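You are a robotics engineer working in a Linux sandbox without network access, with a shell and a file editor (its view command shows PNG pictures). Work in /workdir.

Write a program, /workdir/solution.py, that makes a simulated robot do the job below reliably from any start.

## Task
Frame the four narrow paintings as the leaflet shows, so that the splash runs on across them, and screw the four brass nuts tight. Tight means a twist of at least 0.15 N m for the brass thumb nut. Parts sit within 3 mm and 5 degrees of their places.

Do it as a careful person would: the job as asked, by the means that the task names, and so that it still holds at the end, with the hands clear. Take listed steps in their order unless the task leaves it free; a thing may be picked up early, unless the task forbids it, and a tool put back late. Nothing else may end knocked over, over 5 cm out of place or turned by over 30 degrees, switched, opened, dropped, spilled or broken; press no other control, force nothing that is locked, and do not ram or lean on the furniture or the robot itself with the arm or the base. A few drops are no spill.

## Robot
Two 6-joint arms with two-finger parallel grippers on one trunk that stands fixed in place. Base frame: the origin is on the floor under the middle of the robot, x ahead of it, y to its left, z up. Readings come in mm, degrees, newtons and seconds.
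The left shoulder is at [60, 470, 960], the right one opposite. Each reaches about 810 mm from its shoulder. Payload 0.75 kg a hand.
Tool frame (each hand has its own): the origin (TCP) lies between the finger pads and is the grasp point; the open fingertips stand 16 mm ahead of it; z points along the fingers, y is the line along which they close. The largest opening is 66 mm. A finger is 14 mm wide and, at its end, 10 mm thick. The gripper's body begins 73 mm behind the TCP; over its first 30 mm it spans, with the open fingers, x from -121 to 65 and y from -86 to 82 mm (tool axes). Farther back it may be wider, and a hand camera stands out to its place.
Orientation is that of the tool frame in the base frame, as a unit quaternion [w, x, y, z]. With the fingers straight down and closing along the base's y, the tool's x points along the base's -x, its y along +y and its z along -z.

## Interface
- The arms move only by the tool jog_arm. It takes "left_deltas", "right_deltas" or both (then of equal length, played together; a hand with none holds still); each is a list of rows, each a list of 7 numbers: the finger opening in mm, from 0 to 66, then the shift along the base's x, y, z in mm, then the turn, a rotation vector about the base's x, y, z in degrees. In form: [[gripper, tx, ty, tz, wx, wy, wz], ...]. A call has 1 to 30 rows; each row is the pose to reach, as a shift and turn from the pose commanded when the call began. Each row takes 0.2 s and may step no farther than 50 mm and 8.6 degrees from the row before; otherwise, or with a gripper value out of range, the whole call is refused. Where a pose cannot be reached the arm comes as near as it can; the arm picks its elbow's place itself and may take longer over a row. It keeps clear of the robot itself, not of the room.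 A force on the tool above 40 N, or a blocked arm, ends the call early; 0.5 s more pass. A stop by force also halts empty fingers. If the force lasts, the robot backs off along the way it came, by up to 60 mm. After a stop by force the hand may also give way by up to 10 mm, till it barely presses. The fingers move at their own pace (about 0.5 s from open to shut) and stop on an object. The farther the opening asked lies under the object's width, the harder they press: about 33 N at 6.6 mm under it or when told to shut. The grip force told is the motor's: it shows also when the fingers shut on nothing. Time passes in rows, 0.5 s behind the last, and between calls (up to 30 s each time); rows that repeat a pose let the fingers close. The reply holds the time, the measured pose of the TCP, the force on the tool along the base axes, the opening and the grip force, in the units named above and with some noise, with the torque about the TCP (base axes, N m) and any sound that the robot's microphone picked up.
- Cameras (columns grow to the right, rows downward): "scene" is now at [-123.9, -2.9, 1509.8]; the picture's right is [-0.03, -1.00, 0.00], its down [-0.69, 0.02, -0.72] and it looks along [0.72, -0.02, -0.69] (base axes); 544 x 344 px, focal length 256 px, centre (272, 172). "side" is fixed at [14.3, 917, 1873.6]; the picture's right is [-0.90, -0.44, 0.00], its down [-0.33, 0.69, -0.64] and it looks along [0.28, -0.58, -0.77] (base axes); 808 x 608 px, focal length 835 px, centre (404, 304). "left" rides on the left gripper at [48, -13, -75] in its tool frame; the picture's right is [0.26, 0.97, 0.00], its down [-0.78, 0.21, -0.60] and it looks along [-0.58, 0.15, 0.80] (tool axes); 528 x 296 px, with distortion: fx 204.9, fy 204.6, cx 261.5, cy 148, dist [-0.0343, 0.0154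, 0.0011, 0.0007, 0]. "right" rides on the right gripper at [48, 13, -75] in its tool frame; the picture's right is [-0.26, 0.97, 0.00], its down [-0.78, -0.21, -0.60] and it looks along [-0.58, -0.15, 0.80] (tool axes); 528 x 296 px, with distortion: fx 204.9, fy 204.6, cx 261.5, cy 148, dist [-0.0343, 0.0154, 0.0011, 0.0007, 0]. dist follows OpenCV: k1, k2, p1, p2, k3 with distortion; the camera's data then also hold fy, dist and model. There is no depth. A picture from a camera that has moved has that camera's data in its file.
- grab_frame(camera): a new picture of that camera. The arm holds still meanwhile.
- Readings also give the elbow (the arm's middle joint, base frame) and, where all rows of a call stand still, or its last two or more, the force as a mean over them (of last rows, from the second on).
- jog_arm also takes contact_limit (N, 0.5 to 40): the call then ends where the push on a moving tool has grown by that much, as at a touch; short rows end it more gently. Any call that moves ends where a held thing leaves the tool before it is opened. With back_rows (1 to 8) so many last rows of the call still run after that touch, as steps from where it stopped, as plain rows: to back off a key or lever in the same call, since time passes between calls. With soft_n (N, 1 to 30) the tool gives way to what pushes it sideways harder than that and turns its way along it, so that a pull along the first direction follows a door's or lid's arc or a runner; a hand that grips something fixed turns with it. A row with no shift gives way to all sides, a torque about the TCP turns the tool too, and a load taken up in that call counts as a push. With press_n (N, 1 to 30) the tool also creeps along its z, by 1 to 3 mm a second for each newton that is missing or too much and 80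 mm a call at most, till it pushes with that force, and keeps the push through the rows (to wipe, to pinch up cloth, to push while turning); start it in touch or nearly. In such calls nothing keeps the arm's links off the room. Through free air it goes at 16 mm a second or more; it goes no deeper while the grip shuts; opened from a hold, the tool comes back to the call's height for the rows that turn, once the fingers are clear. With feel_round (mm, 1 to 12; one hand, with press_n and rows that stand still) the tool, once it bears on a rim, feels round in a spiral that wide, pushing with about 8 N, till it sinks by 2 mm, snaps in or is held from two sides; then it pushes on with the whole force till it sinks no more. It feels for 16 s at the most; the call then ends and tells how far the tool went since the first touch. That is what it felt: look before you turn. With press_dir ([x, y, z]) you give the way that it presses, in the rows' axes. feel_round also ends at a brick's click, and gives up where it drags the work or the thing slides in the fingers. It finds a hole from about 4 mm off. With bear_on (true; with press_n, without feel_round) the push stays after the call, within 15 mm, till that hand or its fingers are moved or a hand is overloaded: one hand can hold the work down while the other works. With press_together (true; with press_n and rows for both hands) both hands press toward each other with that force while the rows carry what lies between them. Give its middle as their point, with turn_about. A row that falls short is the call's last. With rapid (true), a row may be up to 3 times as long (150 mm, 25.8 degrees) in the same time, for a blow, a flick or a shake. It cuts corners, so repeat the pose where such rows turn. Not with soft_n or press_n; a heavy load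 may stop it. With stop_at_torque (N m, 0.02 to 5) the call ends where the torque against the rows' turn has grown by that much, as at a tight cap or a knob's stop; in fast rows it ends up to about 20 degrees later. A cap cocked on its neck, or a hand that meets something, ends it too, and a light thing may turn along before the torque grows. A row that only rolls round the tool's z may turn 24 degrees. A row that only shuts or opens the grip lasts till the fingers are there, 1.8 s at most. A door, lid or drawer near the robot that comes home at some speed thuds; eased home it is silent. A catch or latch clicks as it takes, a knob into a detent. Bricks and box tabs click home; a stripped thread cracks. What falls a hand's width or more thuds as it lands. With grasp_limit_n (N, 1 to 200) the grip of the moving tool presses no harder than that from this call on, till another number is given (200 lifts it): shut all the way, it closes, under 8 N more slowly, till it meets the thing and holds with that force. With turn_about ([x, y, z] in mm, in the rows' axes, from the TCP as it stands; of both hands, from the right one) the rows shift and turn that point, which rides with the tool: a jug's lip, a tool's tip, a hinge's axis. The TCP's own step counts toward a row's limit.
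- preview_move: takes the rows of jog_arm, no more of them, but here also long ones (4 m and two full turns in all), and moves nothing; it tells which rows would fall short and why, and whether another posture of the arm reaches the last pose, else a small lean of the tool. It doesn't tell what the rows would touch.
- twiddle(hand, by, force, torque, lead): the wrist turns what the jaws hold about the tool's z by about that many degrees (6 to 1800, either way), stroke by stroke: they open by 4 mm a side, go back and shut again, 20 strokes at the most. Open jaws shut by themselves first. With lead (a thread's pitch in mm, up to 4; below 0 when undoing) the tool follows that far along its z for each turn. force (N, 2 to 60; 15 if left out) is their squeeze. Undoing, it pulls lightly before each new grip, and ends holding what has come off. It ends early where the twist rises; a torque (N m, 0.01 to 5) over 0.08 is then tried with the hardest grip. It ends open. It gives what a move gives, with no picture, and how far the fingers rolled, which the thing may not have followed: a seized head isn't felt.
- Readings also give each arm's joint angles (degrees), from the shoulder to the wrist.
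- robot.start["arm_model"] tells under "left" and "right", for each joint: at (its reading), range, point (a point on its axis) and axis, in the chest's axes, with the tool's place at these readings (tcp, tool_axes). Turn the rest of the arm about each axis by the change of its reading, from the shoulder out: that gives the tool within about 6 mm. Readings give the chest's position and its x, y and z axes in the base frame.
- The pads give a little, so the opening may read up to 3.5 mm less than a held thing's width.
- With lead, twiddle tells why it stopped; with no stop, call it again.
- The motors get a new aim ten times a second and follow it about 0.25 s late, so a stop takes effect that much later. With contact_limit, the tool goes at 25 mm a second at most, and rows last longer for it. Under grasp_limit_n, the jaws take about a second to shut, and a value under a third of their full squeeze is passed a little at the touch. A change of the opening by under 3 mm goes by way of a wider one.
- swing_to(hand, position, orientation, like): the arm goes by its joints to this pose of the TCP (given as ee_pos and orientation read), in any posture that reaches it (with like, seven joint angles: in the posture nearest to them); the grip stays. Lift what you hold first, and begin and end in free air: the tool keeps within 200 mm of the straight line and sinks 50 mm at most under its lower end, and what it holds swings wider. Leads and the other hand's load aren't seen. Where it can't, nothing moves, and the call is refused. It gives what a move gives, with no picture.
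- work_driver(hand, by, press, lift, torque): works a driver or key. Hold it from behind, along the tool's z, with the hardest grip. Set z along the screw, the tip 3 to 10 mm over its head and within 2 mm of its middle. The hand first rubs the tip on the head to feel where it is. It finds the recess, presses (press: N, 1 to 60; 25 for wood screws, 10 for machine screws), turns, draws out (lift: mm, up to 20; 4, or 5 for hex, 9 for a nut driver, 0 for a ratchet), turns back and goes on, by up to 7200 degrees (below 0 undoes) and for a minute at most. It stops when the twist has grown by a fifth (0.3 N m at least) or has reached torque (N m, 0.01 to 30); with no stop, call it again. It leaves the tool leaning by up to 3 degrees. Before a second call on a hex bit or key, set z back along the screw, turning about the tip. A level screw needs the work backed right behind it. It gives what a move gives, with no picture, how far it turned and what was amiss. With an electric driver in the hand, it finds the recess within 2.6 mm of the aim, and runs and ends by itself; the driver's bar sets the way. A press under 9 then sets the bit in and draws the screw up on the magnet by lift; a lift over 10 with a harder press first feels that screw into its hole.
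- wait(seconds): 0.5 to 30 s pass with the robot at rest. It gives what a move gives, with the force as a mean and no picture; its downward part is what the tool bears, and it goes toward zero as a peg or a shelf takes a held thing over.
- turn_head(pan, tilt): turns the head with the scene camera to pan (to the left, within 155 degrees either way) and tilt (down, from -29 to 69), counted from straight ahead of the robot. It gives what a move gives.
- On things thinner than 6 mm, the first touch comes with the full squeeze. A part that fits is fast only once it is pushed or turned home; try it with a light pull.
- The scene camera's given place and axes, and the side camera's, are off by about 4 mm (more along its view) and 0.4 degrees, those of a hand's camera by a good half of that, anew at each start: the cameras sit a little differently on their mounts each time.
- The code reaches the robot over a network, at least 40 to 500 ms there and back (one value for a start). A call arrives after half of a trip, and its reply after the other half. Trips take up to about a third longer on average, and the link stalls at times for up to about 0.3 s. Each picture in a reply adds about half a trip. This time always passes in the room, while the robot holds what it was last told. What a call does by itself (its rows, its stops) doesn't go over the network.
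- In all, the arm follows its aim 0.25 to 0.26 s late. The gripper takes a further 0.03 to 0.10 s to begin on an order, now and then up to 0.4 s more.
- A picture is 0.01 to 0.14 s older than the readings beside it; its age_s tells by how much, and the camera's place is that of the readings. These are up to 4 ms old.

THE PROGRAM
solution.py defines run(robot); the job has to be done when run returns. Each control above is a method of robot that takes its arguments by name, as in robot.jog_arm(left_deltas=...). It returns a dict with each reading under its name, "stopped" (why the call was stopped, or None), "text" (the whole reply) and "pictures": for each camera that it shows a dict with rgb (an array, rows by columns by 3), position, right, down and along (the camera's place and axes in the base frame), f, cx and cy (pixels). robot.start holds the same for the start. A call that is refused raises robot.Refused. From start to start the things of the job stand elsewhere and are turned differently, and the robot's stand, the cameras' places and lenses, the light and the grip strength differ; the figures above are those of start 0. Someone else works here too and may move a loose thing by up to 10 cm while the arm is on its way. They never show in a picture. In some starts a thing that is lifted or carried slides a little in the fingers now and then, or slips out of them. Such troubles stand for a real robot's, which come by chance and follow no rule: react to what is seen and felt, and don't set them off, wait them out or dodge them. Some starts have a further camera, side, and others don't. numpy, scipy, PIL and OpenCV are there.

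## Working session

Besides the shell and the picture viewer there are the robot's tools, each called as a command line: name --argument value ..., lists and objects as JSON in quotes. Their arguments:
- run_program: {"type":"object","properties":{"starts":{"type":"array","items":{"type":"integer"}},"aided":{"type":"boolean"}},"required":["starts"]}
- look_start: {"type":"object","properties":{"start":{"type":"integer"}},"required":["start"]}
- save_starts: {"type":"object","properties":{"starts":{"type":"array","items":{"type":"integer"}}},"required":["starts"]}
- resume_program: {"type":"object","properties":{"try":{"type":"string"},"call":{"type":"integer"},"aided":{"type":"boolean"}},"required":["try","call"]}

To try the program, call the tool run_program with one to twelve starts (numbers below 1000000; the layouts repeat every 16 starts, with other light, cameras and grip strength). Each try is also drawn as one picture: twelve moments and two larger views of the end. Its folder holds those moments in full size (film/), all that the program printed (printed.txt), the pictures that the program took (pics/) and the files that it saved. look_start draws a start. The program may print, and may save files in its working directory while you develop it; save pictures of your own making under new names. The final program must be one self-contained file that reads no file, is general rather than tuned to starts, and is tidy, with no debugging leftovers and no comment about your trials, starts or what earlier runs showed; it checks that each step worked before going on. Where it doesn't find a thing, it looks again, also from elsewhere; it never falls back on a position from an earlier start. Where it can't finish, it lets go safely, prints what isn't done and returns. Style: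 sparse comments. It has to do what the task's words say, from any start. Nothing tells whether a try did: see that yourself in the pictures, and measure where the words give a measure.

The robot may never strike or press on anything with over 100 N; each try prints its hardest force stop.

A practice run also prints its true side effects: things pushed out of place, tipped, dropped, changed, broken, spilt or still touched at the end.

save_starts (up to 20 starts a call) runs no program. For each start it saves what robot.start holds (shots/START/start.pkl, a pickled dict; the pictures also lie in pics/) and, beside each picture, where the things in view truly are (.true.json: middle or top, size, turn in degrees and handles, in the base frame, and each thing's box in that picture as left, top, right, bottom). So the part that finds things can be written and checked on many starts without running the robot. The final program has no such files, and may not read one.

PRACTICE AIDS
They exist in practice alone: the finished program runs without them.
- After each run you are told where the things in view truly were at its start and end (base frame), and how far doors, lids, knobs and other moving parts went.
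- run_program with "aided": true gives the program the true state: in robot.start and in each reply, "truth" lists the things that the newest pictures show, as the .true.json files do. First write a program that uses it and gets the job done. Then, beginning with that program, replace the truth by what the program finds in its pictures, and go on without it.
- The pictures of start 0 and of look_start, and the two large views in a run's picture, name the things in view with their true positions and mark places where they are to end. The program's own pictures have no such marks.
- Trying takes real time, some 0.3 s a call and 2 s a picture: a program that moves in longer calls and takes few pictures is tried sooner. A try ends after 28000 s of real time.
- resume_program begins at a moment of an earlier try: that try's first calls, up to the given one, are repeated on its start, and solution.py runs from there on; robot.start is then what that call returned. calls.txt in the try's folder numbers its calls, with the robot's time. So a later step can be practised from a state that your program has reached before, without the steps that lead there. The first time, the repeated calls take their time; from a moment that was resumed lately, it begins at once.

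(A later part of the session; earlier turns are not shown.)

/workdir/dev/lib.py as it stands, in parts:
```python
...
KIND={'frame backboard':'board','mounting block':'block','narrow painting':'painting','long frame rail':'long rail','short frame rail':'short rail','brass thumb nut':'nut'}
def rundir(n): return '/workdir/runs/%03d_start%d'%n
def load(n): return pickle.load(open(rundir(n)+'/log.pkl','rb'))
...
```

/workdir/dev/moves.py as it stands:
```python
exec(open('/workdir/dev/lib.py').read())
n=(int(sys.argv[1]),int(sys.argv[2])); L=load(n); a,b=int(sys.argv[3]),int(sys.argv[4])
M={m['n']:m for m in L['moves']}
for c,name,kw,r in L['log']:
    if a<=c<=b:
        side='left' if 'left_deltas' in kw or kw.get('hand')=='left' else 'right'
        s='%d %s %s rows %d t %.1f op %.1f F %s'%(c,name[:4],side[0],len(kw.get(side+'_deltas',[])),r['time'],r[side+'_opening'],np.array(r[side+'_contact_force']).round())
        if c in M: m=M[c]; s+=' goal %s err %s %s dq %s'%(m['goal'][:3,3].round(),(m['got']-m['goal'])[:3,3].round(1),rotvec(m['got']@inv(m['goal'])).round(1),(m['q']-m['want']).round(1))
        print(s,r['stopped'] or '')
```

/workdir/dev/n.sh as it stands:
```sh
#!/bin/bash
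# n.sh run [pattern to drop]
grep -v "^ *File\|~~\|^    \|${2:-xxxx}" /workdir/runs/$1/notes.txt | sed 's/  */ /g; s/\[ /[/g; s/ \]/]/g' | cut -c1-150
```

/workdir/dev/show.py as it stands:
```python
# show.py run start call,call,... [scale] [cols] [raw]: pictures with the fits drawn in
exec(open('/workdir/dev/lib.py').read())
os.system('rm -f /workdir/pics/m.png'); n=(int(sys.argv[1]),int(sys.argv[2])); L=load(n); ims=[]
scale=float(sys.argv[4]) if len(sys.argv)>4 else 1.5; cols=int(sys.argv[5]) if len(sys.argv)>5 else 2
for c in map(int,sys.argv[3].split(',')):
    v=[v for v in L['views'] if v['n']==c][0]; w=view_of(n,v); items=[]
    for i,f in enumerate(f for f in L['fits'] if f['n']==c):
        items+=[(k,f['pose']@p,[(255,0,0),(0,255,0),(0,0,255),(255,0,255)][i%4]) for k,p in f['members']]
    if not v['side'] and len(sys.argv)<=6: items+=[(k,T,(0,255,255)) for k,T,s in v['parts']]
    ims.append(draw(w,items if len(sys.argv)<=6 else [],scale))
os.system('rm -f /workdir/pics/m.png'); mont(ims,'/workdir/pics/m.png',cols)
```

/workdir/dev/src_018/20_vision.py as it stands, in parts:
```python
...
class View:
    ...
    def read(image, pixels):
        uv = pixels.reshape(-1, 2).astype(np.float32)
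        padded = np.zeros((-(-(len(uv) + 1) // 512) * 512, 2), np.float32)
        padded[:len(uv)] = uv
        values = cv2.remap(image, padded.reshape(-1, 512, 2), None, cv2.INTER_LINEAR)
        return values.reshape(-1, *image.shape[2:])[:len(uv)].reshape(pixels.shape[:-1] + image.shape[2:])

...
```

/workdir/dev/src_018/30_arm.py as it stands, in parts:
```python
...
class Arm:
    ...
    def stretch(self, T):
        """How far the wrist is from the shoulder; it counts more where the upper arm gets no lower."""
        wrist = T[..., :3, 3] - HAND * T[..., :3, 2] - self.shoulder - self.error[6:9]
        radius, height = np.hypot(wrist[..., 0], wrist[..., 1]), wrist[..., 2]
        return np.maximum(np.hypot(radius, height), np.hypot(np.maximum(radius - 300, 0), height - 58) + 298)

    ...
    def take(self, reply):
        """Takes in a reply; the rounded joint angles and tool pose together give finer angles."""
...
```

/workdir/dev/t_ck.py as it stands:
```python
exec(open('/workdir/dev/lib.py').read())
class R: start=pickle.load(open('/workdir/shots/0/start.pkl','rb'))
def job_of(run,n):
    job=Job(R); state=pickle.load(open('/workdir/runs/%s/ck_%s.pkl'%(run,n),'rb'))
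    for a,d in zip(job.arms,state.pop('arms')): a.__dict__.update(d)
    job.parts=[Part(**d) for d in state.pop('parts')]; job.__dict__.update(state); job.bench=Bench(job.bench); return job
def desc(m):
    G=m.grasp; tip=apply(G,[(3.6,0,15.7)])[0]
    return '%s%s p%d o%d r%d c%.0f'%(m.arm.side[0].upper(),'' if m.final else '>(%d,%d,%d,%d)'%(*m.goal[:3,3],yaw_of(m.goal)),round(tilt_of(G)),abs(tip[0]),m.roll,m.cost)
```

View /workdir/pics/m.png

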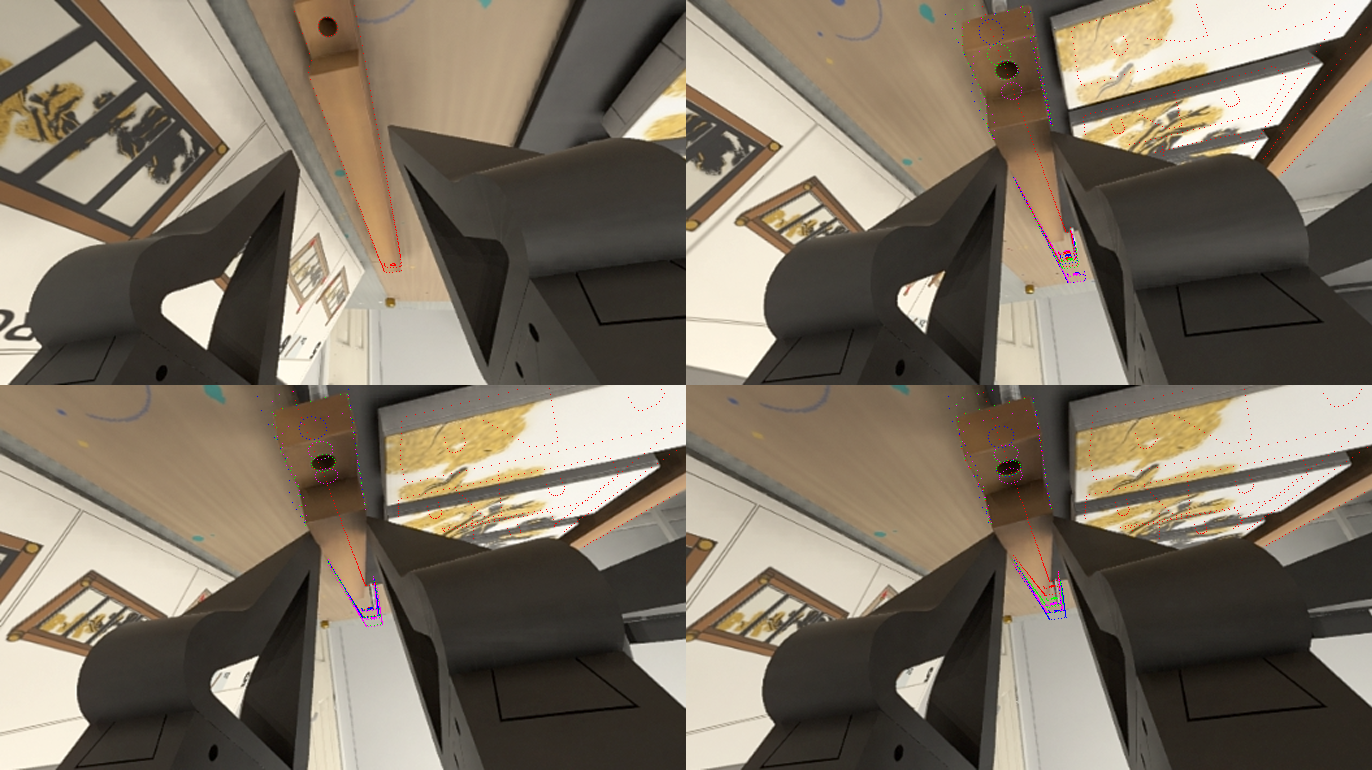

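```bash
cd /workdir && python dev/moves.py 18 13 490 500; dev/n.sh 018_start13 "spread" | awk -F'[][ ]' '$2>=490 && $2<=560' | cut -c1-120 | head -90
```

```text
490 jog_ l rows 6 t 862.9 op 3.1 F [-0.  1. -2.] goal [537. 200. 814.] err [-0.2  0.4  0.2] [0.1 0.1 0.1] dq [-0.  -0.   0.  -0.   0.1  0.1] 
491 jog_ l rows 12 t 869.7 op 66.3 F [ 1. -1. -1.] goal [353. 377. 867.] err [ 0.6 -0.5 -0.9] [ 0.1 -0.   0. ] dq [ 0.1  0.2 -0.1 -0.1 -0.1  0.2] 
493 jog_ l rows 6 t 875.7 op 39.0 F [-2.  1. -0.] goal [381. 368. 797.] err [0.  0.3 0.5] [ 0.  -0.2 -0. ] dq [-0.  -0.2  0.1 -0.1 -0.1  0.1] 
495 jog_ l rows 6 t 878.1 op 39.0 F [-4.  1. -1.] goal [381. 369. 764.] err [ 0.3 -0.3  0.8] [-0.  -0.1 -0. ] dq [ 0.  -0.1  0.   0.   0.  -0. ] 
496 jog_ l rows 2 t 879.4 op 19.8 F [ 1. -0. -0.] 
497 jog_ l rows 15 t 881.6 op 0.2 F [ 6. -5. -3.] stopped in row 8 (left hand): the held thing left the tool; the commanded pose is now the measured one
498 jog_ l rows 2 t 882.8 op 6.0 F [ 6. -5. -2.] 
499 jog_ l rows 4 t 884.4 op 6.0 F [ 3. -1.  0.] goal [387. 168. 841.] err [0.6 0.8 6.6] [-0.7 -0.8  0.2] dq [-0.1 -1.2  0.7 -0.  -0.5  0.1] 
500 jog_ l rows 14 t 887.9 op 66.0 F [-2.  0. -0.] goal [250. 570. 960.] err [0.2 2.2 8.3] [ 0.2 -1.1  0.2] dq [-0.8 -1.1 -0.8  0.3  0.9 -0.7] 
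[490 863] plan nut left>(388,10,771,-59) p0 o3 r0 c13 at [374. 364. 746.]
[492 870] fit nut m 0.99 e 1.00 n 77 d [1.7 -0.8 -0. -0. -0. 0.] sd [0.5 0.3 1. 0.6 0.6 0.]
[492 870] plan nut left>(388,10,771,-59) p0 o3 r0 c13 at [381. 368. 746.]
[494 876] fit nut m 0.81 e 0.83 n 123 d [0.3 0.6 -0.1 0.1 -0. 0.] sd [0.3 0.2 0.8 0.6 0.6 0.]
[494 876] fit nut m 0.84 e 0.86 n 123 d [6.2 0.5 -0.2 -0. -0. -0.] sd [0.3 0.2 0.8 0.6 0.6 0.]
[494 876] fit nut m 0.59 e 0.58 n 122 d [-4.1 0. -0.1 -0. -0. -0.] sd [0.4 0.2 1. 0.6 0.6 0.]
[494 876] fit nut m 0.82 e 0.83 n 123 d [0.3 4.6 -0.3 0. -0. 0.] sd [0.3 0.2 0.8 0.6 0.6 0.]
[494 876] fit nut m 0.81 e 0.83 n 123 d [0.3 -3.4 -0.2 0.1 -0. 0.] sd [0.3 0.2 0.8 0.6 0.6 0.]
[497 882] STOP jog_arm stopped in row 8 (left hand): the held thing left the tool; the commanded pose is now the measure
[497 882] TROUBLE the left arm stopped in row 8 (left hand): the held thing left the tool; the commanded pose is now the
[502 889] plan nut left>(388,10,771,-59) p0 o3 r0 c13 at [329. 475. 746.]
[504 895] fit nut m 0.98 e 1.00 n 76 d [1.7 0.3 0. 0. 0. -0.] sd [0.5 0.3 1. 0.6 0.6 0.]
[504 895] plan nut left>(388,10,771,-59) p0 o3 r0 c13 at [335. 481. 746.]
[506 900] fit nut m 0.91 e 0.88 n 123 d [-0.1 0.2 -0. 0.1 0. -0.] sd [0.3 0.2 0.7 0.6 0.6 0.]
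[510 907] fit nut m 0.93 e 0.93 n 81 d [0.6 -0. -0.3 0.1 0.4 -0.] sd [0.6 0.2 0.7 1. 2.8 0.5]
[510 907] fit board m 0.97 e 1.00 n 946 d [-0.9 1.1 0.6 -0. 0. 0.1] sd [0.1 0.1 0.1 0.1 0.1 0.1]
[514 914] plan nut right p10 o0 r0 c3 at [388. 11. 771.]
[517 923] fit nut m 0.96 e 0.93 n 79 d [-0.9 0.2 -0.1 0. -0. 0.] sd [0.3 0.5 1. 0.6 0.6 0.]
[517 923] plan nut right p10 o0 r0 c3 at [388. 12. 771.]
[519 926] fit nut m 0.92 e 0.89 n 133 d [-0.2 0.8 -0.3 0. 0.1 -0.] sd [0.2 0.4 0.7 0.6 0.6 0.]
[523 932] fit nut m 1.00 e 1.00 n 77 d [-0.1 -0.2 0.3 -0.2 0.3 -0.] sd [0.5 0.2 0.5 1. 2.7 0.5]
[523 932] fit board m 0.95 e 0.96 n 897 d [0.4 0.1 0.2 0.1 0.1 0.1] sd [0.1 0.1 0.2 0.1 0.2 0.1]
[525 934] fit nut m 1.00 e 1.00 n 83 d [0.1 -0.1 -0. -0.1 0.3 -0.] sd [0.5 0.2 0.5 1. 2.7 0.5]
[525 934] fit board m 0.95 e 0.99 n 691 d [-1. -0.9 0.2 -0.1 0.2 0.2] sd [0.1 0.1 0.2 0.1 0.2 0.1]
[525 934] > -0.2 -0.1 12.9 -0.1 12.9 m0.95
[526 937] d
[527 937] fit nut m 1.00 e 1.00 n 83 d [0. -0.1 0.1 -0.1 0.2 -0.] sd [0.5 0.2 0.5 1. 2.7 0.5]
[527 937] fit board m 0.94 e 0.99 n 613 d [0.4 0.2 0.3 0.1 0.1 -0.1] sd [0.2 0.1 0.2 0.1 0.2 0.1]
[527 937] > 0.5 0.0 4.8 0.0 4.8 m0.94
[531 942] fit board m 0.88 e 0.83 n 602 d [-0.3 0.8 0.2 0.2 0. -0.2] sd [0.5 0.3 0.4 0.2 0.2 0.2]
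[531 942] fit nut m 0.69 e 0.79 n 80 d [0.2 0. -1.2 -0. -0.1 0.] sd [0.8 0.4 2. 1. 1. 0.]
[531 942] fit nut m 0.63 e 0.64 n 81 d [-0.4 0.1 -5.9 -0. -0.1 0.] sd [0.9 0.4 1.8 1. 1. 0.]
[531 942] fit nut m 0.80 e 0.93 n 80 d [-0.2 0. -5.3 -0. -0.2 0.] sd [0.7 0.4 2.1 1. 1. 0.]
[531 942] fit nut m 0.47 e 0.51 n 82 d [-0.8 0.1 -7.3 -0. -0.1 0.] sd [0.8 0.4 2.4 1. 1. 0.]
[531 942] fit nut m 0.48 e 0.56 n 87 d [-0.2 -0.1 -1.6 0. -0. 0.] sd [0.9 0.3 2. 1. 1. 0.]
[531 942] fit nut m 0.22 e 0.12 n 83 d [-0.2 0.2 -1.3 0. -0. 0.] sd [0.8 0.6 3.4 1. 1. 0.]
[531 942] put [0.1 0. 0.7 -0. -3.2 -0.] m0.80
[534 947] fit board m 0.76 e 0.63 n 1712 d [0.6 0.7 0.7 -0. 0.3 -0.1] sd [0.1 0.1 0.1 0.1 0.1 0.1]
[534 947] fit board m 0.76 e 0.63 n 1710 d [0.6 0.7 0.7 0. 0.3 1.9] sd [0.1 0.1 0.1 0.1 0.1 0.1]
[534 947] fit board m 0.76 e 0.63 n 1712 d [0.6 0.7 0.7 -0. 0.3 -2.1] sd [0.1 0.1 0.1 0.1 0.1 0.1]
[534 947] fit board m 0.54 e 0.35 n 1669 d [-0.3 0.8 0.4 0.2 -0.1 -0.1] sd [0.2 0.1 0.2 0.1 0.2 0.1]
[534 947] fit board m 0.49 e 0.63 n 1769 d [0.4 3.4 -0.1 -0.2 0.3 -0.] sd [0.1 0.2 0.3 0.2 0.1 0.1]
[534 947] fit board m 0.76 e 0.63 n 1712 d [0.6 -5.3 0.7 -0. 0.3 -0.1] sd [0.1 0.1 0.1 0.1 0.1 0.1]
[534 947] fit board m 0.60 e 0.42 n 1731 d [2.3 0.6 0.6 -0. 0.2 -0.1] sd [0.1 0.1 0.2 0.1 0.1 0.1]
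[534 947] fit board m 0.63 e 0.49 n 1659 d [-2. 0.7 0.5 0.1 -0. 1.8] sd [0.2 0.1 0.2 0.1 0.2 0.1]
[534 947] fit board m 0.76 e 0.63 n 1716 d [6.6 0.4 0.7 -0. 0.3 -2.1] sd [0.1 0.1 0.1 0.1 0.1 0.1]
[534 947] fit board m 0.76 e 0.63 n 1711 d [0.4 6.7 0.7 0. 0.3 1.9] sd [0.1 0.1 0.1 0.1 0.1 0.1]
[534 947] fit board m 0.76 e 0.63 n 1712 d [0.8 6.6 0.7 -0. 0.3 -2.1] sd [0.1 0.1 0.1 0.1 0.1 0.1]
[534 947] fit board m 0.76 e 0.63 n 1710 d [0.8 -5.2 0.7 0. 0.3 1.8] sd [0.1 0.1 0.1 0.1 0.1 0.1]
[534 947] fit board m 0.76 e 0.63 n 1712 d [0.4 -5.3 0.7 0. 0.3 -2.1] sd [0.1 0.1 0.1 0.1 0.1 0.1]
[534 947] fit board m 0.76 e 0.63 n 1710 d [-5.4 0.5 0.7 0. 0.3 1.8] sd [0.1 0.1 0.1 0.1 0.1 0.1]
[534 947] fit board m 0.57 e 0.39 n 1726 d [2.6 0.5 0.6 -0. 0.3 -2.] sd [0.1 0.1 0.2 0.1 0.2 0.1]
[534 947] fit board m 0.35 e 0.40 n 1723 d [-2.2 3.4 -0.9 0.2 -0.2 0.7] sd [0.2 0.3 0.3 0.2 0.2 0.1]
[534 947] fit board m 0.62 e 0.47 n 1658 d [-2. -5.2 0.3 0.2 -0.1 -0.1] sd [0.2 0.1 0.2 0.1 0.2 0.1]
[534 947] fit board m 0.36 e 0.44 n 1784 d [2.5 2.1 0.9 -0.1 0. -0.2] sd [0.2 0.3 0.4 0.2 0.2 0.1]
[534 947] fit board m 0.60 e 0.42 n 1726 d [2.3 -5.3 0.6 -0. 0.1 -0.1] sd [0.1 0.1 0.2 0.1 0.1 0.1]
[534 947] fit board m 0.45 e 0.40 n 1690 d [-1.3 6.6 -1.6 -0.1 -0.2 1.2] sd [0.3 0.1 0.5 0.2 0.2 0.1]
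[534 947] fit board m 0.42 e 0.27 n 1730 d [3. 5.4 1. 0.2 0.2 -0.9] sd [0.3 0.2 0.2 0.1 0.1 0.2]
[534 947] fit board m 0.63 e 0.48 n 1659 d [-1.8 -5.3 0.5 0.2 -0. 1.8] sd [0.2 0.1 0.2 0.1 0.2 0.1]
[534 947] fit board m 0.32 e 0.29 n 1693 d [2.5 -4.2 -0. -0.3 0.3 -0.4] sd [0.3 0.2 0.2 0.1 0.2 0.1]
[534 947] fit board m 0.30 e 0.28 n 1729 d [1.1 4.5 1. -0.2 0.1 -1.1] sd [0.2 0.2 0.4 0.2 0.2 0.1]
[534 947] fit board m 0.57 e 0.40 n 1723 d [2.8 6.5 0.5 0. 0.3 -1.8] sd [0.1 0.1 0.2 0.1 0.2 0.1]
[534 947] fit board m 0.76 e 0.63 n 1710 d [-5.2 -5.5 0.7 0. 0.3 1.8] sd [0.1 0.1 0.1 0.1 0.1 0.1]
[534 947] fit board m 0.57 e 0.45 n 1725 d [2.4 -5.3 0.2 0.2 0.3 -1.5] sd [0.1 0.1 0.2 0.1 0.2 0.1]
[537 963] roll 0.1 free j6 163 op 19.7 tq -0.04 F [9. 6. 1.] [541.9 -112. 799.5] 
[538 968] TROUBLE a nut was not gripped well
[546 981] fit board m 0.97 e 1.00 n 801 d [-0.6 -0.7 0.9 -0.4 0.3 -0.1] sd [0.1 0.2 0.3 0.1 0.2 0.1]
[549 985] fit board m 0.89 e 0.84 n 577 d [0.8 1. 0.1 -0.3 0.2 0.6] sd [0.2 0.2 0.3 0.1 0.2 0.1]
[550 987] plan nut left>(388,10,771,-59) p0 o3 r6 c18 at [574. 182. 746.]
[552 993] fit nut m 0.00 e 0.00 n 0 d [0. 0. 0. 0. 0. 0.] sd [4. 4. 1. 0.6 0.6 0.]
[552 993] fit nut m 0.00 e 0.00 n 0 d [0. 0. 0. 0. 0. 0.] sd [4. 4. 1. 0.6 0.6 0.]
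[552 993] fit nut m 0.00 e 0.00 n 0 d [0. 0. 0. 0. 0. 0.] sd [4. 4. 1. 0.6 0.6 0.]
[552 993] fit nut m 0.00 e 0.00 n 0 d [0. 0. 0. 0. 0. 0.] sd [4. 4. 1. 0.6 0.6 0.]
[552 993] fit nut m 0.00 e 0.00 n 0 d [0. 0. 0. 0. 0. 0.] sd [4. 4. 1. 0.6 0.6 0.]
[552 993] fit nut m 0.00 e 0.00 n 0 d [0. 0. 0. 0. 0. 0.] sd [4. 4. 1. 0.6 0.6 0.]
[552 993] fit nut m 0.00 e 0.00 n 0 d [0. 0. 0. 0. 0. 0.] sd [4. 4. 1. 0.6 0.6 0.]
[552 993] fit nut m 0.00 e 0.00 n 0 d [0. 0. 0. 0. 0. 0.] sd [4. 4. 1. 0.6 0.6 0.]
[552 993] fit nut m 0.00 e 0.00 n 0 d [0. 0. 0. 0. 0. 0.] sd [4. 4. 1. 0.6 0.6 0.]
[552 993] fit nut m 0.00 e 0.00 n 0 d [0. 0. 0. 0. 0. 0.] sd [4. 4. 1. 0.6 0.6 0.]
[552 993] TROUBLE a nut is not where it was
[557 1001] plan nut left>(388,10,771,-59) p0 o3 r0 c14 at [395. 372. 746.]
[559 1007] fit nut m 0.70 e 0.67 n 77 d [2.3 0.4 -0. 0. -0. 0.] sd [0.6 0.4 1. 0.6 0.6 0.]
[559 1007] fit nut m 0.63 e 0.49 n 78 d [5.9 -0.1 0.2 -0. 0. 0.] sd [0.7 0.4 1. 0.6 0.6 0.]
[559 1007] fit nut m 0.65 e 0.61 n 77 d [-3.4 0.5 -0.2 0. -0. -0.] sd [0.6 0.4 1. 0.6 0.6 0.]
[559 1007] fit nut m 0.64 e 0.65 n 77 d [2.4 3.1 0. -0. -0. -0.] sd [0.6 0.4 1. 0.6 0.6 0.]
[559 1007] fit nut m 0.68 e 0.70 n 77 d [2.2 -3.4 -0. 0. -0. 0.] sd [0.6 0.4 1. 0.6 0.6 0.]
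[559 1007] plan nut left>(388,10,771,-59) p0 o3 r0 c14 at [400. 375. 746.]
```

```bash
cd /workdir && python dev/moves.py 18 13 532 545; python - <<'E'
exec(open('dev/lib.py').read())
L=load((18,13))
for v in L['views']:
    if v['n']>=494:
        T=v['truth']; T=T['things'] if isinstance(T,dict) else T or []
        print(v['n'],v['side'],' '.join('%s t%d'%(np.array(t['centre']).astype(int),t['tilt']) for t in T if 'nut' in t['name'] or 'board' in t['name']))
E
python dev/show.py 18 13 531,534,541,559 1.3 2
```

```text
532 jog_ r rows 6 t 944.8 op 39.6 F [-13.  -9.  -1.] 
533 jog_ r rows 9 t 947.2 op 39.6 F [10.  7. -0.] goal [ 540. -113.  842.] err [ 0.1 -0.6 -4.2] [-0.3  0.5  0.2] dq [-0.1  1.  -1.3  0.   0.8 -0.3] 
535 jog_ r rows 6 t 956.6 op 39.6 F [-10.  -8.   0.] goal [ 540. -113.  797.] err [-0.6  0.1  2.8] [-0.2  0.3 -0.2] dq [ 0.   0.2 -0.9  0.1  1.   0.2] 
536 jog_ r rows 4 t 958.4 op 19.7 F [1. 1. 1.] 
537 jog_ r rows 20 t 963.1 op 19.7 F [9. 6. 1.] 
538 jog_ r rows 18 t 967.8 op 0.0 F [12.  9.  6.] 
539 jog_ r rows 2 t 969.0 op 6.1 F [-9. -8.  0.] 
540 jog_ r rows 4 t 970.5 op 6.1 F [11.  8.  0.] goal [ 543. -113.  828.] err [-0.4 -0.2 -2.4] [-0.2  0.2  0. ] dq [ 0.   0.4 -0.4  0.   0.2 -0. ] 
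541 jog_ r rows 9 t 973.2 op 66.0 F [ 7.  1. -0.] 
542 jog_ r rows 10 t 975.9 op 66.0 F [-1.  1. -2.] goal [ 250. -570.  960.] err [-0.2  0.2  1. ] [-0.  -0.3  0.2] dq [-0.1 -0.3  0.   0.1  0.  -0.3] 
543 swin r rows 0 t 976.8 op 66.0 F [-0.  0. -1.] 
545 jog_ l rows 16 t 981.0 op 3.7 F [ 4. -3.  0.] goal [536. 206. 819.] err [-0.9 -0.3  0.5] [-0.1  0.1 -0.2] dq [ 0.  -0.1  0.2  0.1  0.  -0.2] 
494 left [451  31 765] t0 [666 447 754] t0 [554 171 784] t0 [382 365 754] t0
502 None [451  31 765] t0 [666 447 754] t0 [554 171 784] t0 [401 371 757] t90
504 left [451  31 765] t0 [666 447 754] t0 [554 171 784] t0 [401 371 757] t90
506 left [451  31 765] t0 [666 447 754] t0 [554 171 784] t0 [401 371 757] t90
510 left [451  31 765] t0 [666 447 754] t0 [554 171 784] t0 [401 371 757] t90
517 right [451  31 765] t0 [666 447 754] t0 [554 171 784] t0 [401 371 757] t90
519 right [451  31 765] t0 [666 447 754] t0 [554 171 784] t0 [401 371 757] t90
523 right [451  31 765] t0 [666 447 754] t0 [554 171 784] t0 [401 371 757] t90
525 right [451  31 765] t0 [666 447 754] t0 [554 171 784] t0 [401 371 757] t90
527 right [451  31 765] t0 [666 447 754] t0 [554 171 784] t0 [401 371 757] t90
531 right [451  31 765] t0 [666 447 754] t0 [554 171 784] t0 [401 371 757] t90
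534 right [451  31 765] t0 [666 447 754] t0 [554 171 784] t0 [401 371 757] t90
544 None [450  32 765] t0 [666 447 754] t0 [553 172 784] t0 [401 371 757] t90
546 left [450  32 765] t0 [666 447 754] t0 [553 172 784] t0 [401 371 757] t90
549 left [451  31 765] t0 [666 447 754] t0 [554 171 784] t0 [401 371 757] t90
552 left [451  31 765] t0 [666 447 754] t0 [554 171 784] t0 [401 371 757] t90
557 None [451  31 765] t0 [666 447 754] t0 [554 171 784] t0 [401 371 757] t90
559 left [451  31 765] t0 [666 447 754] t0 [554 171 784] t0 [401 371 757] t90
561 left [451  31 765] t0 [666 447 754] t0 [554 171 784] t0 [401 371 757] t90
563 left [451  31 765] t0 [666 447 754] t0 [554 171 784] t0 [401 371 757] t90Traceback (most recent call last):
  File "/workdir/dev/show.py", line 6, in <module>
    v=[v for v in L['views'] if v['n']==c][0]; w=view_of(n,v); items=[]
      ~~~~~~~~~~~~~~~~~~~~~~~~~~~~~~~~~~~~^^^
IndexError: list index out of range
```

```bash
cd /workdir && python dev/show.py 18 13 534,544,549,561 1.3 2 raw
```

```text
(no output)
```

View /workdir/pics/m.png

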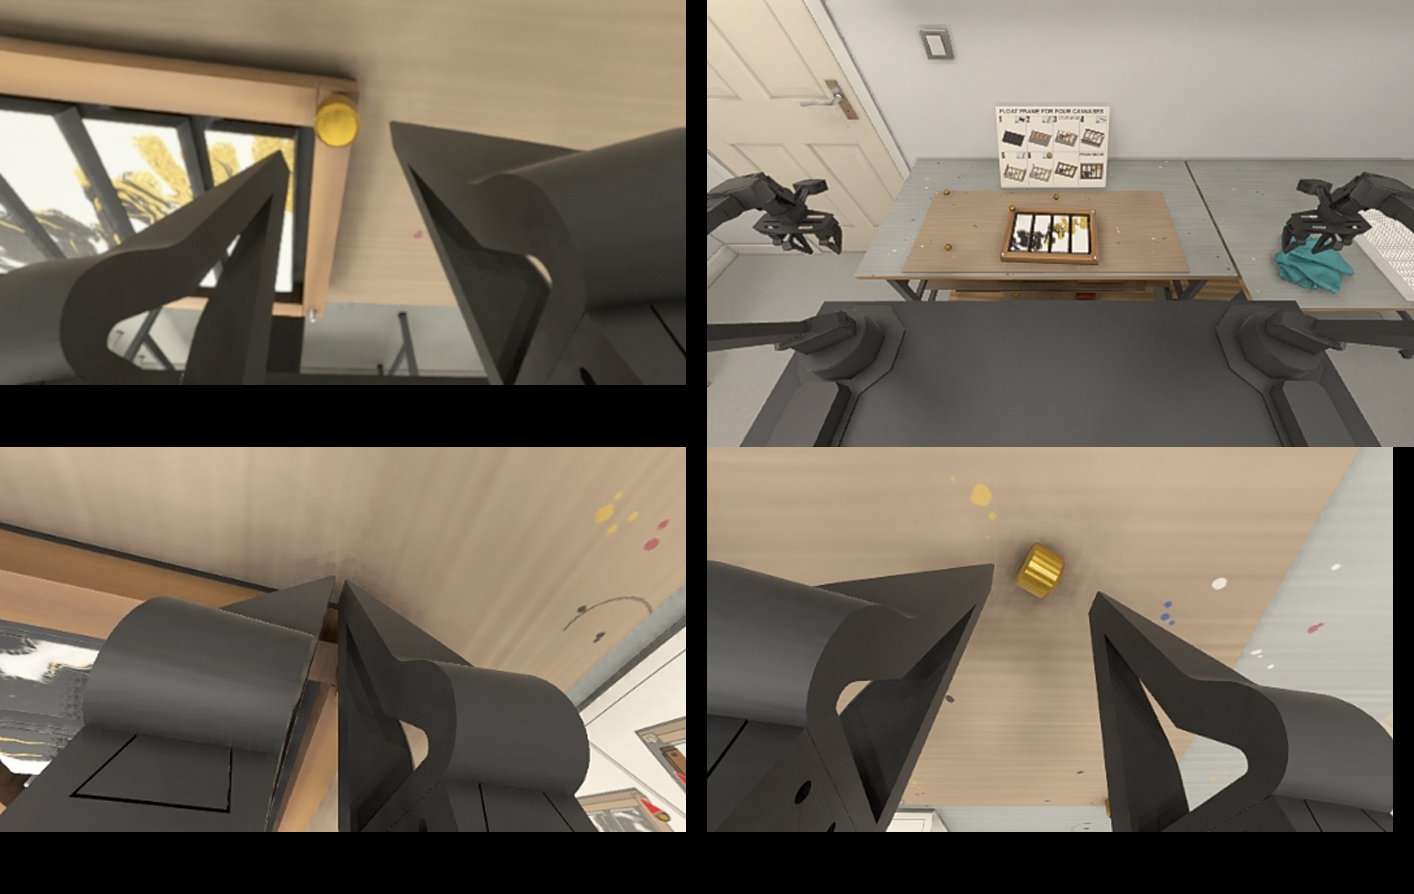

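```bash
cd /workdir && cat > dev/t_roll.py <<'E'
exec(open('/workdir/dev/t_ck.py').read())
for s in map(int,sys.argv[2:]):
    n=(int(sys.argv[1]),s); L=load(n); job=job_of('%03d_start%d'%n,0); A={a.side:a for a in job.arms}; last=None; out=''
    M={m['n']:m for m in L['moves']}; prev={}
    for c,name,kw,r in L['log']:
        if name!='jog_arm': continue
        side='left' if 'left_deltas' in kw else 'right'; a=A[side]; a.take(r)
        if 'rapid' not in kw:
            if last!='roll': out+='\n%d %s at %s stretch %.0f from z%.1f:'%(c,side[0],prev[side][:2,3].round(),a.stretch(a.tool),prev[side][2,3]); P=prev[side]
            out+=' %s%.0f,%.0f,%.0f'%('!' if r['stopped'] else '',*(a.tool-P)[:3,3]); last='roll'
        else: last=None
        prev[side]=a.tool
    print(s,out.replace('-0,','0,').replace('-0 ','0 '))
E
python dev/t_roll.py 18 3 13 36 43
```

```text
3 
374 l at [499. 100.] stretch 577 from z798.1: 0,0,0 0,0,-1 1,-1,1 2,0,1 1,0,1 1,0,0 1,0,-1 0,1,-1 0,0,1 1,1,0 1,-1,2 1,0,2 1,-1,3 !3,2,3 1,3,-3 !2,5,-3
435 r at [ 510. -188.] stretch 532 from z796.4: 0,0,1 1,0,0 2,1,3 2,1,2 2,0,2 1,0,1 2,0,3 2,1,2 2,0,2 2,0,1 3,0,3 2,1,2 2,0,3 !1,1,3 0,0,-2 !-1,0,-2
13 
454 l at [545. 183.] stretch 574 from z798.1: 1,0,2 1,0,1 1,0,1 1,0,0 1,0,1 1,1,0 1,0,1 1,1,0 1,-1,1 1,1,0 0,0,1 1,1,1 1,0,1 !2,3,1 0,4,-6 !0,5,-6
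536 r at [ 540. -113.] stretch 594 from z799.7: -1,-1,-7 2,1,0 2,0,1
36 
477 l at [504. 142.] stretch 548 from z797.0: 0,0,0 0,-1,1 1,0,1 0,0,1 1,-1,0 0,0,1 0,-1,-1 0,0,-1 0,0,-1 0,0,0 0,0,-1 -1,1,0 -1,0,-1 !0,2,0 0,2,-2 !1,2,-2
43 
389 l at [508. 237.] stretch 514 from z797.3: 0,0,0 0,0,0 0,0,0 0,0,-1 1,0,0 0,1,0 0,0,0 0,1,-1 0,0,0 1,1,0 0,0,0 1,1,-1 1,0,1 !1,2,0 1,2,-3 !1,2,-3
485 r at [494. -68.] stretch 590 from z794.2: 0,0,0 -1,0,-1 -1,-1,-2 !0,0,3 1,-2,-2 -1,-3,-2 -1,-2,-2 -1,-2,-2 -1,0,-2 0,1,-2 1,-1,-2 !-1,-2,0 -1,-2,-2 -2,-2,-2 -1,-2,-2 -2,-3,-2 0,-2,1 -1,-1,0 -1,-2,-1 -1,-2,-2 -1,-2,-1 !0,-3,-1 0,-3,-1 !-1,-4,-0
546 l at [324. 234.] stretch 362 from z794.8: 0,0,0 0,0,0 0,0,1 0,-1,0 0,-1,0 0,-1,0 0,-2,1 0,-1,0 0,-1,0 0,-1,0 1,-1,0 0,-1,0 0,-1,1 !0,1,0 1,0,-1 !1,1,-1
```

```bash
cd /workdir && python - <<'E'
exec(open('dev/lib.py').read())
for n,a,b in (((18,13),532,539),((18,43),480,492),((18,13),450,470)):
    L=load(n)
    for c,name,kw,r in L['log']:
        if a<=c<=b:
            side='left' if 'left_deltas' in kw or kw.get('hand')=='left' else 'right'
            D=np.array(kw[side+'_deltas'])
            print(c,len(D),D[-1].round(1),np.delete(r[side+'_joint angles'],2),np.array(r[side+'_ee_pos']),r[side+'_opening'],np.array(r[side+'_contact_force']).round(),(r['stopped'] or '')[:20])
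    print()
print(L['log'][-40][3]['text'][:600])
E
```

```text
532 6 [ 40.   14.9   6.4 -44.6  -6.6  -1.9 108.6] [  36.9   56.8   35.7   -0.9   85.9 -102.8] [ 532.9 -119.   861.4] 39.6 [-13.  -9.  -1.] 
533 9 [40.   7.2  7.7 -9.3 -2.6 -2.  60.1] [  36.8   62.5   29.2   -0.8   87.  -163.3] [ 540.4 -114.1  836.8] 39.6 [10.  7. -0.] 
535 6 [ 40.    1.9   1.2 -44.7  -0.    0.3  -0. ] [  36.8   64.5   32.5   -0.6   81.8 -162.8] [ 540.2 -113.   799. ] 39.6 [-10.  -8.   0.] 
536 4 [ 0.  0.  0.  0. -0. -0.  0.] [  36.8   64.6   33.8   -0.6   80.4 -163.1] [ 539.5 -113.9  791.6] 19.7 [1. 1. 1.] 
537 20 [   0.     0.     0.     0.    18.7    9.5 -325.3] [ 36.8  64.5  32.6  -0.8  81.1 162.8] [ 542.2 -112.4  798.9] 19.7 [9. 6. 1.] 
538 18 [  0.    0.    0.    0.  -18.7  -9.5 325.3] [  36.7   64.1   33.1   -0.8   80.9 -162.9] [ 542.3 -113.2  800. ] 0.0 [12.  9.  6.] 
539 2 [5. 0. 0. 0. 0. 0. 0.] [  36.7   63.9   32.3   -0.7   81.8 -162.9] [ 543.2 -112.9  806.7] 6.1 [-9. -8.  0.] 

480 5 [ 40.   10.5  12.9 -41.1   2.3  -6.4  95.1] [ 41.2  54.6  38.5   3.9  87.1 -96.4] [485.5 -78.9 869.2] 39.4 [-7. -6. -0.] 
481 9 [ 40.    7.7   5.9 -12.7   2.1  -5.1  65.9] [  41.4   59.7   33.8    3.8   86.9 -163. ] [492.2 -72.  842.4] 39.4 [ 4.  4. -0.] 
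483 6 [ 40.    1.6   1.4 -45.    0.1   0.2  -0.5] [  41.2   62.2   37.3    4.1   81.  -162.9] [492.6 -72.4 798.1] 39.4 [-5. -5. -1.] 
484 3 [40.  0.  0. -1. -0. -0. -0.] [  41.2   62.3   37.4    4.1   80.6 -162.9] [493.  -72.  797.5] 39.4 [8. 6. 0.] 
485 4 [ 0.  0.  0.  0.  0. -0.  0.] [  41.2   62.2   37.5    4.1   80.5 -162.9] [492.8 -72.3 797. ] 20.0 [3. 4. 0.] 
486 20 [   0.     0.     0.     0.    -8.4   24.5 -325. ] [ 41.2  62.2  37.8   4.2  80.4 162.9] [492.3 -72.2 796.3] 19.7 [ 3.  3. -1.] 
487 18 [  0.    0.    0.    0.    8.4 -24.5 325. ] [  41.2   62.1   38.     4.2   80.5 -162.7] [491.6 -73.4 795.5] 19.7 [-8. -8. -1.] 
488 20 [   0.     0.     0.     0.    -8.4   24.5 -325. ] [41.3 62.3 36.7  4.1 81.6 -0.6] [492.5 -72.  800.9] 19.7 [ 2.  2. -4.] stopped in row 11 (r
490 11 [  0.    0.    0.    0.    4.2 -11.4 161.9] [  41.2   61.8   38.7    3.8   79.5 -163.3] [493.6 -73.5 794.9] 20.1 [ 1.  0. -0.] 
491 23 [  0.    0.    0.    0.   -1.    2.8 -39.9] [  41.2   61.5   39.3    3.7   79.5 -123.9] [492.4 -75.  795. ] 20.0 [6. 4. 1.] 
492 5 [ 0.   0.   0.   0.   1.  -2.8 39.9] [  41.2   61.5   39.2    3.8   79.5 -163.2] [492.3 -73.9 795.8] 20.0 [-3. -3.  0.] 

450 6 [ 40.   17.  -10.  -47.6  -2.8  -2.3 108.3] [ 31.6  50.3  48.9  -1.9  81.8 113.7] [541.8 181.4 858.3] 40.2 [-8.  5. -0.] 
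451 8 [40.   5.8 -4.3 -6.2 -1.3 -1.7 48.5] [ 31.5  53.8  45.9  -2.3  81.6 162.9] [548.7 179.7 839.5] 40.2 [ 9. -5.  0.] 
453 6 [ 40.    0.6   0.4 -44.2  -0.1   0.2   0.3] [ 31.5  56.2  49.3  -2.1  75.8 163.5] [547.2 179.7 797.7] 40.2 [-0.  2. -0.] 
454 4 [ 0.   0.   0.   0.   0.   0.  -0.3] [ 31.5  56.2  48.8  -2.1  76.1 163.1] [547.9 179.3 799.7] 19.9 [-9.  5. -0.] 
455 20 [   0.     0.     0.     0.     9.3    7.6 -325.8] [  31.5   56.3   49.    -2.2   75.9 -162.9] [547.9 179.7 798.4] 19.9 [ 6. -2.  0.] 
456 18 [  0.    0.    0.    0.   -9.3  -7.6 325.8] [ 31.5  56.3  48.9  -2.1  76.  163. ] [548.1 179.3 798.8] 20.1 [-4.  2.  0.] 
457 20 [   0.     0.     0.     0.     9.3    7.6 -325.8] [  31.4   56.3   49.    -2.1   75.9 -162.9] [548.  179.9 798.2] 20.1 [ 2. -0. -0.] 
458 18 [  0.    0.    0.    0.   -9.3  -7.6 325.8] [ 31.5  56.3  48.9  -2.   76.  162.7] [548.  179.4 798.5] 20.1 [-4.  2. -0.] 
459 20 [   0.     0.     0.     0.     9.3    7.6 -325.8] [  31.4   56.3   49.2   -2.2   75.9 -162.4] [547.8 180.3 797.8] 20.1 [1. 0. 0.] 
460 18 [  0.    0.    0.    0.   -9.3  -7.6 325.8] [ 31.5  56.3  49.   -2.   76.  162.9] [547.8 179.5 798.8] 19.7 [-5.  4.  0.] 
461 20 [   0.     0.     0.     0.     9.3    7.6 -325.8] [  31.4   56.3   49.2   -2.1   75.9 -162.9] [547.8 180.7 797.9] 19.6 [ 5. -2.  0.] 
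462 18 [  0.    0.    0.    0.   -9.3  -7.6 325.8] [ 31.4  56.2  49.   -1.9  75.9 162.7] [547.8 179.2 798.8] 19.6 [1. 0. 1.] 
463 20 [   0.     0.     0.     0.     9.3    7.6 -325.8] [  31.3   56.2   49.2   -2.1   75.8 -162.8] [548.4 180.9 797.8] 19.6 [-4.  4. -0.] 
464 18 [  0.    0.    0.    0.   -9.3  -7.6 325.8] [ 31.4  56.2  49.   -2.   76.2 162.8] [547.6 180.1 799. ] 19.7 [-4.  3.  1.] 
465 20 [   0.     0.     0.     0.     9.3    7.6 -325.8] [  31.4   56.2   49.1   -2.2   75.9 -162.7] [548.5 180.9 798.3] 19.7 [-0.  1.  0.] 
466 18 [  0.    0.    0.    0.   -9.3  -7.6 325.8] [ 31.5  56.3  48.9  -2.2  76.1 162.9] [548.1 179.9 798.9] 19.9 [-4.  3.  1.] 
467 20 [   0.     0.     0.     0.     9.3    7.6 -325.8] [ 31.2  56.3  48.9  -2.   76.3 -75.5] [548.8 182.3 799. ] 19.6 [-3.  1. -0.] stopped in row 16 (l
469 14 [  0.    0.    0.    0.   -6.3  -5.6 238.3] [ 31.2  56.2  50.5  -2.3  74.5 163.5] [547.4 183.3 791.8] 19.5 [ 0. -1.  0.] 
470 23 [  0.    0.    0.    0.    1.1   0.9 -40. ] [ 31.1  56.   50.8  -2.3  74.5 140.9] [547.2 184.5 791.9] 19.5 [ 4. -2.  1.] stopped in row 14 (l

time: 912.7
left_ee_pos: [392.1, 9.3, 789.6]
left_orientation: [0.003, 0.47, 0.882, 0.018]
left_contact_force: [0.9, -0.9, -0.1]
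left_mean force: [0.28, 0.07, -0.5]
left_wrist_torque: [0.08, 0.1, 0.05]
left_opening: 25.1
left_gripper_force: 0.0
left_joint angles: [54.9, 56.4, 0.0, 50.5, -2.1, 73.7, -0.6]
left_elbow: [224.6, 241.8, 1075.7]
right_ee_pos: [250.3, -578.5, 962.8]
right_orientation: [0.017, -0.007, 1.0, -0.016]
right_contact_force: [0.2, -0.1, 0.1]
right_mean force: [0.13, 0.08, -0.11]
right_wrist_torque: [-0.02, 0.02, 0.01]
right_opening: 65.6
right_gripper_force: 0.1
right_joint a
```

```bash
cd /workdir && cat > dev/tr.py <<'E'
# tr.py run start a b [kind]: changes in the truth between views
exec(open('/workdir/dev/lib.py').read())
n=(int(sys.argv[1]),int(sys.argv[2])); L=load(n); a,b=int(sys.argv[3]),int(sys.argv[4]); last=None
for v in L['views']:
    T=v['truth']; T=T['things'] if isinstance(T,dict) else T or []
    T=[t for t in T if len(sys.argv)<6 or sys.argv[5] in t['name']]
    if last and a<=v['n']<=b:
        ch=[t for t in T if not any(u['name']==t['name'] and abs(np.array(u['centre'])-t['centre']).max()<2.5 and abs(u['tilt']-t['tilt'])<2 for u in last)]
        if ch: print(v['n'],(v['side'] or 's')[0],'; '.join('%s %d %d %d y%d t%d'%(KIND[t['name']],*t['centre'],t['yaw'],t['tilt']) for t in ch))
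    last=T
E
python dev/tr.py 18 3 455 510; python dev/moves.py 18 3 466 490 | cut -c1-130; python dev/show.py 18 3 472,476,480,482 1.3 2
```

```text
468 l nut 303 93 824 y6 t0
470 l nut 303 96 800 y7 t1
473 l nut 303 95 793 y7 t1
480 l nut 145 177 56 y107 t90
487 s nut 506 -191 784 y-108 t0
466 jog_ l rows 2 t 928.0 op 20.1 F [-2.  0. -0.] 
467 jog_ l rows 15 t 931.8 op 20.1 F [ 0. -0. -1.] goal [306.  96. 833.] err [0.7 0.1 0.4] [-0.2  0.1 -0.2] dq [-0.2 -0.  -0.   0.
469 jog_ l rows 4 t 939.8 op 20.1 F [-1.  2.  0.] goal [305.  97. 809.] err [1.1 1.2 0.7] [-0.  -0.1 -0.2] dq [-0.2 -0.2  0.2 -0.1
471 jog_ l rows 3 t 941.9 op 20.1 F [-2.  2. -1.] 
472 jog_ l rows 6 t 943.9 op 20.1 F [-3.  4.  4.] goal [306.  97. 798.] err [ 0.4 -0.2  4.8] [-0.3 -0.2 -0.1] dq [-0.  -0.6  0.1  
474 jog_ l rows 4 t 946.0 op 20.1 F [ 3. -3. -2.] goal [305.  97. 805.] err [ 2.  -0.8  0.2] [ 0. -0.  0.] dq [-0.1  0.2 -0.5 -0. 
475 jog_ l rows 30 t 952.8 op 19.6 F [-0. -1.  2.] 
477 jog_ l rows 2 t 954.9 op 24.5 F [-1. -0. -1.] 
478 jog_ l rows 4 t 956.4 op 24.5 F [ 3. -4. -0.] goal [306.  96. 823.] err [ 0.4 -0.6  2. ] [-0.2 -0.2 -0.2] dq [ 0.  -0.2 -0.  -
479 jog_ l rows 6 t 958.4 op 65.4 F [ 0. -2. -0.] goal [294. 118. 897.] err [ 0.4 -0.2  0.5] [-0.1  0.3 -0.3] dq [-0.2  0.1 -0.2  
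481 jog_ l rows 4 t 961.6 op 65.4 F [-0.  0. -1.] goal [294. 118. 903.] err [ 0.9 -0.3  1.3] [-0.3 -0.1 -0.1] dq [-0.1 -0.2 -0.   
483 jog_ l rows 2 t 963.6 op 65.4 F [-1.  2. -2.] 
484 jog_ l rows 4 t 965.1 op 65.4 F [ 2. -3.  0.] goal [295. 118. 926.] err [0.3 0.1 1.1] [-0.1 -0.1 -0.1] dq [-0.  -0.1 -0.   0. 
485 jog_ l rows 16 t 969.2 op 65.4 F [-0.  0. -0.] goal [250. 570. 960.] err [ 0.9 -0.2  1.5] [-0.1  0.  -0.2] dq [ 0.1  0.1 -0.4 
486 swin l rows 0 t 970.1 op 65.4 F [3. 2. 1.] 
488 jog_ r rows 15 t 975.0 op 65.4 F [-1. -0. -1.] goal [ 552. -208.  867.] err [1.1 1.  1.5] [-0.2 -0.4  0.1] dq [ 0.2  0.1 -0.5 
490 jog_ r rows 2 t 976.6 op 65.4 F [-1. -1. -1.] Traceback (most recent call last):
  File "/workdir/dev/show.py", line 6, in <module>
    v=[v for v in L['views'] if v['n']==c][0]; w=view_of(n,v); items=[]
      ~~~~~~~~~~~~~~~~~~~~~~~~~~~~~~~~~~~~^^^
IndexError: list index out of range
```

View /workdir/pics/m.png

```text
The path /workdir/pics/m.png does not exist. Please provide a valid path.
```

```bash
cd /workdir && sed -i "s/v=\[v for v in L\['views'\] if v\['n'\]==c\]\[0\];/v=min(L['views'],key=lambda v:abs(v['n']-c-.1)); c=v['n'];/" dev/show.py && python dev/show.py 18 3 470,473,476,480 1.3 2
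```

```text
(no output)
```

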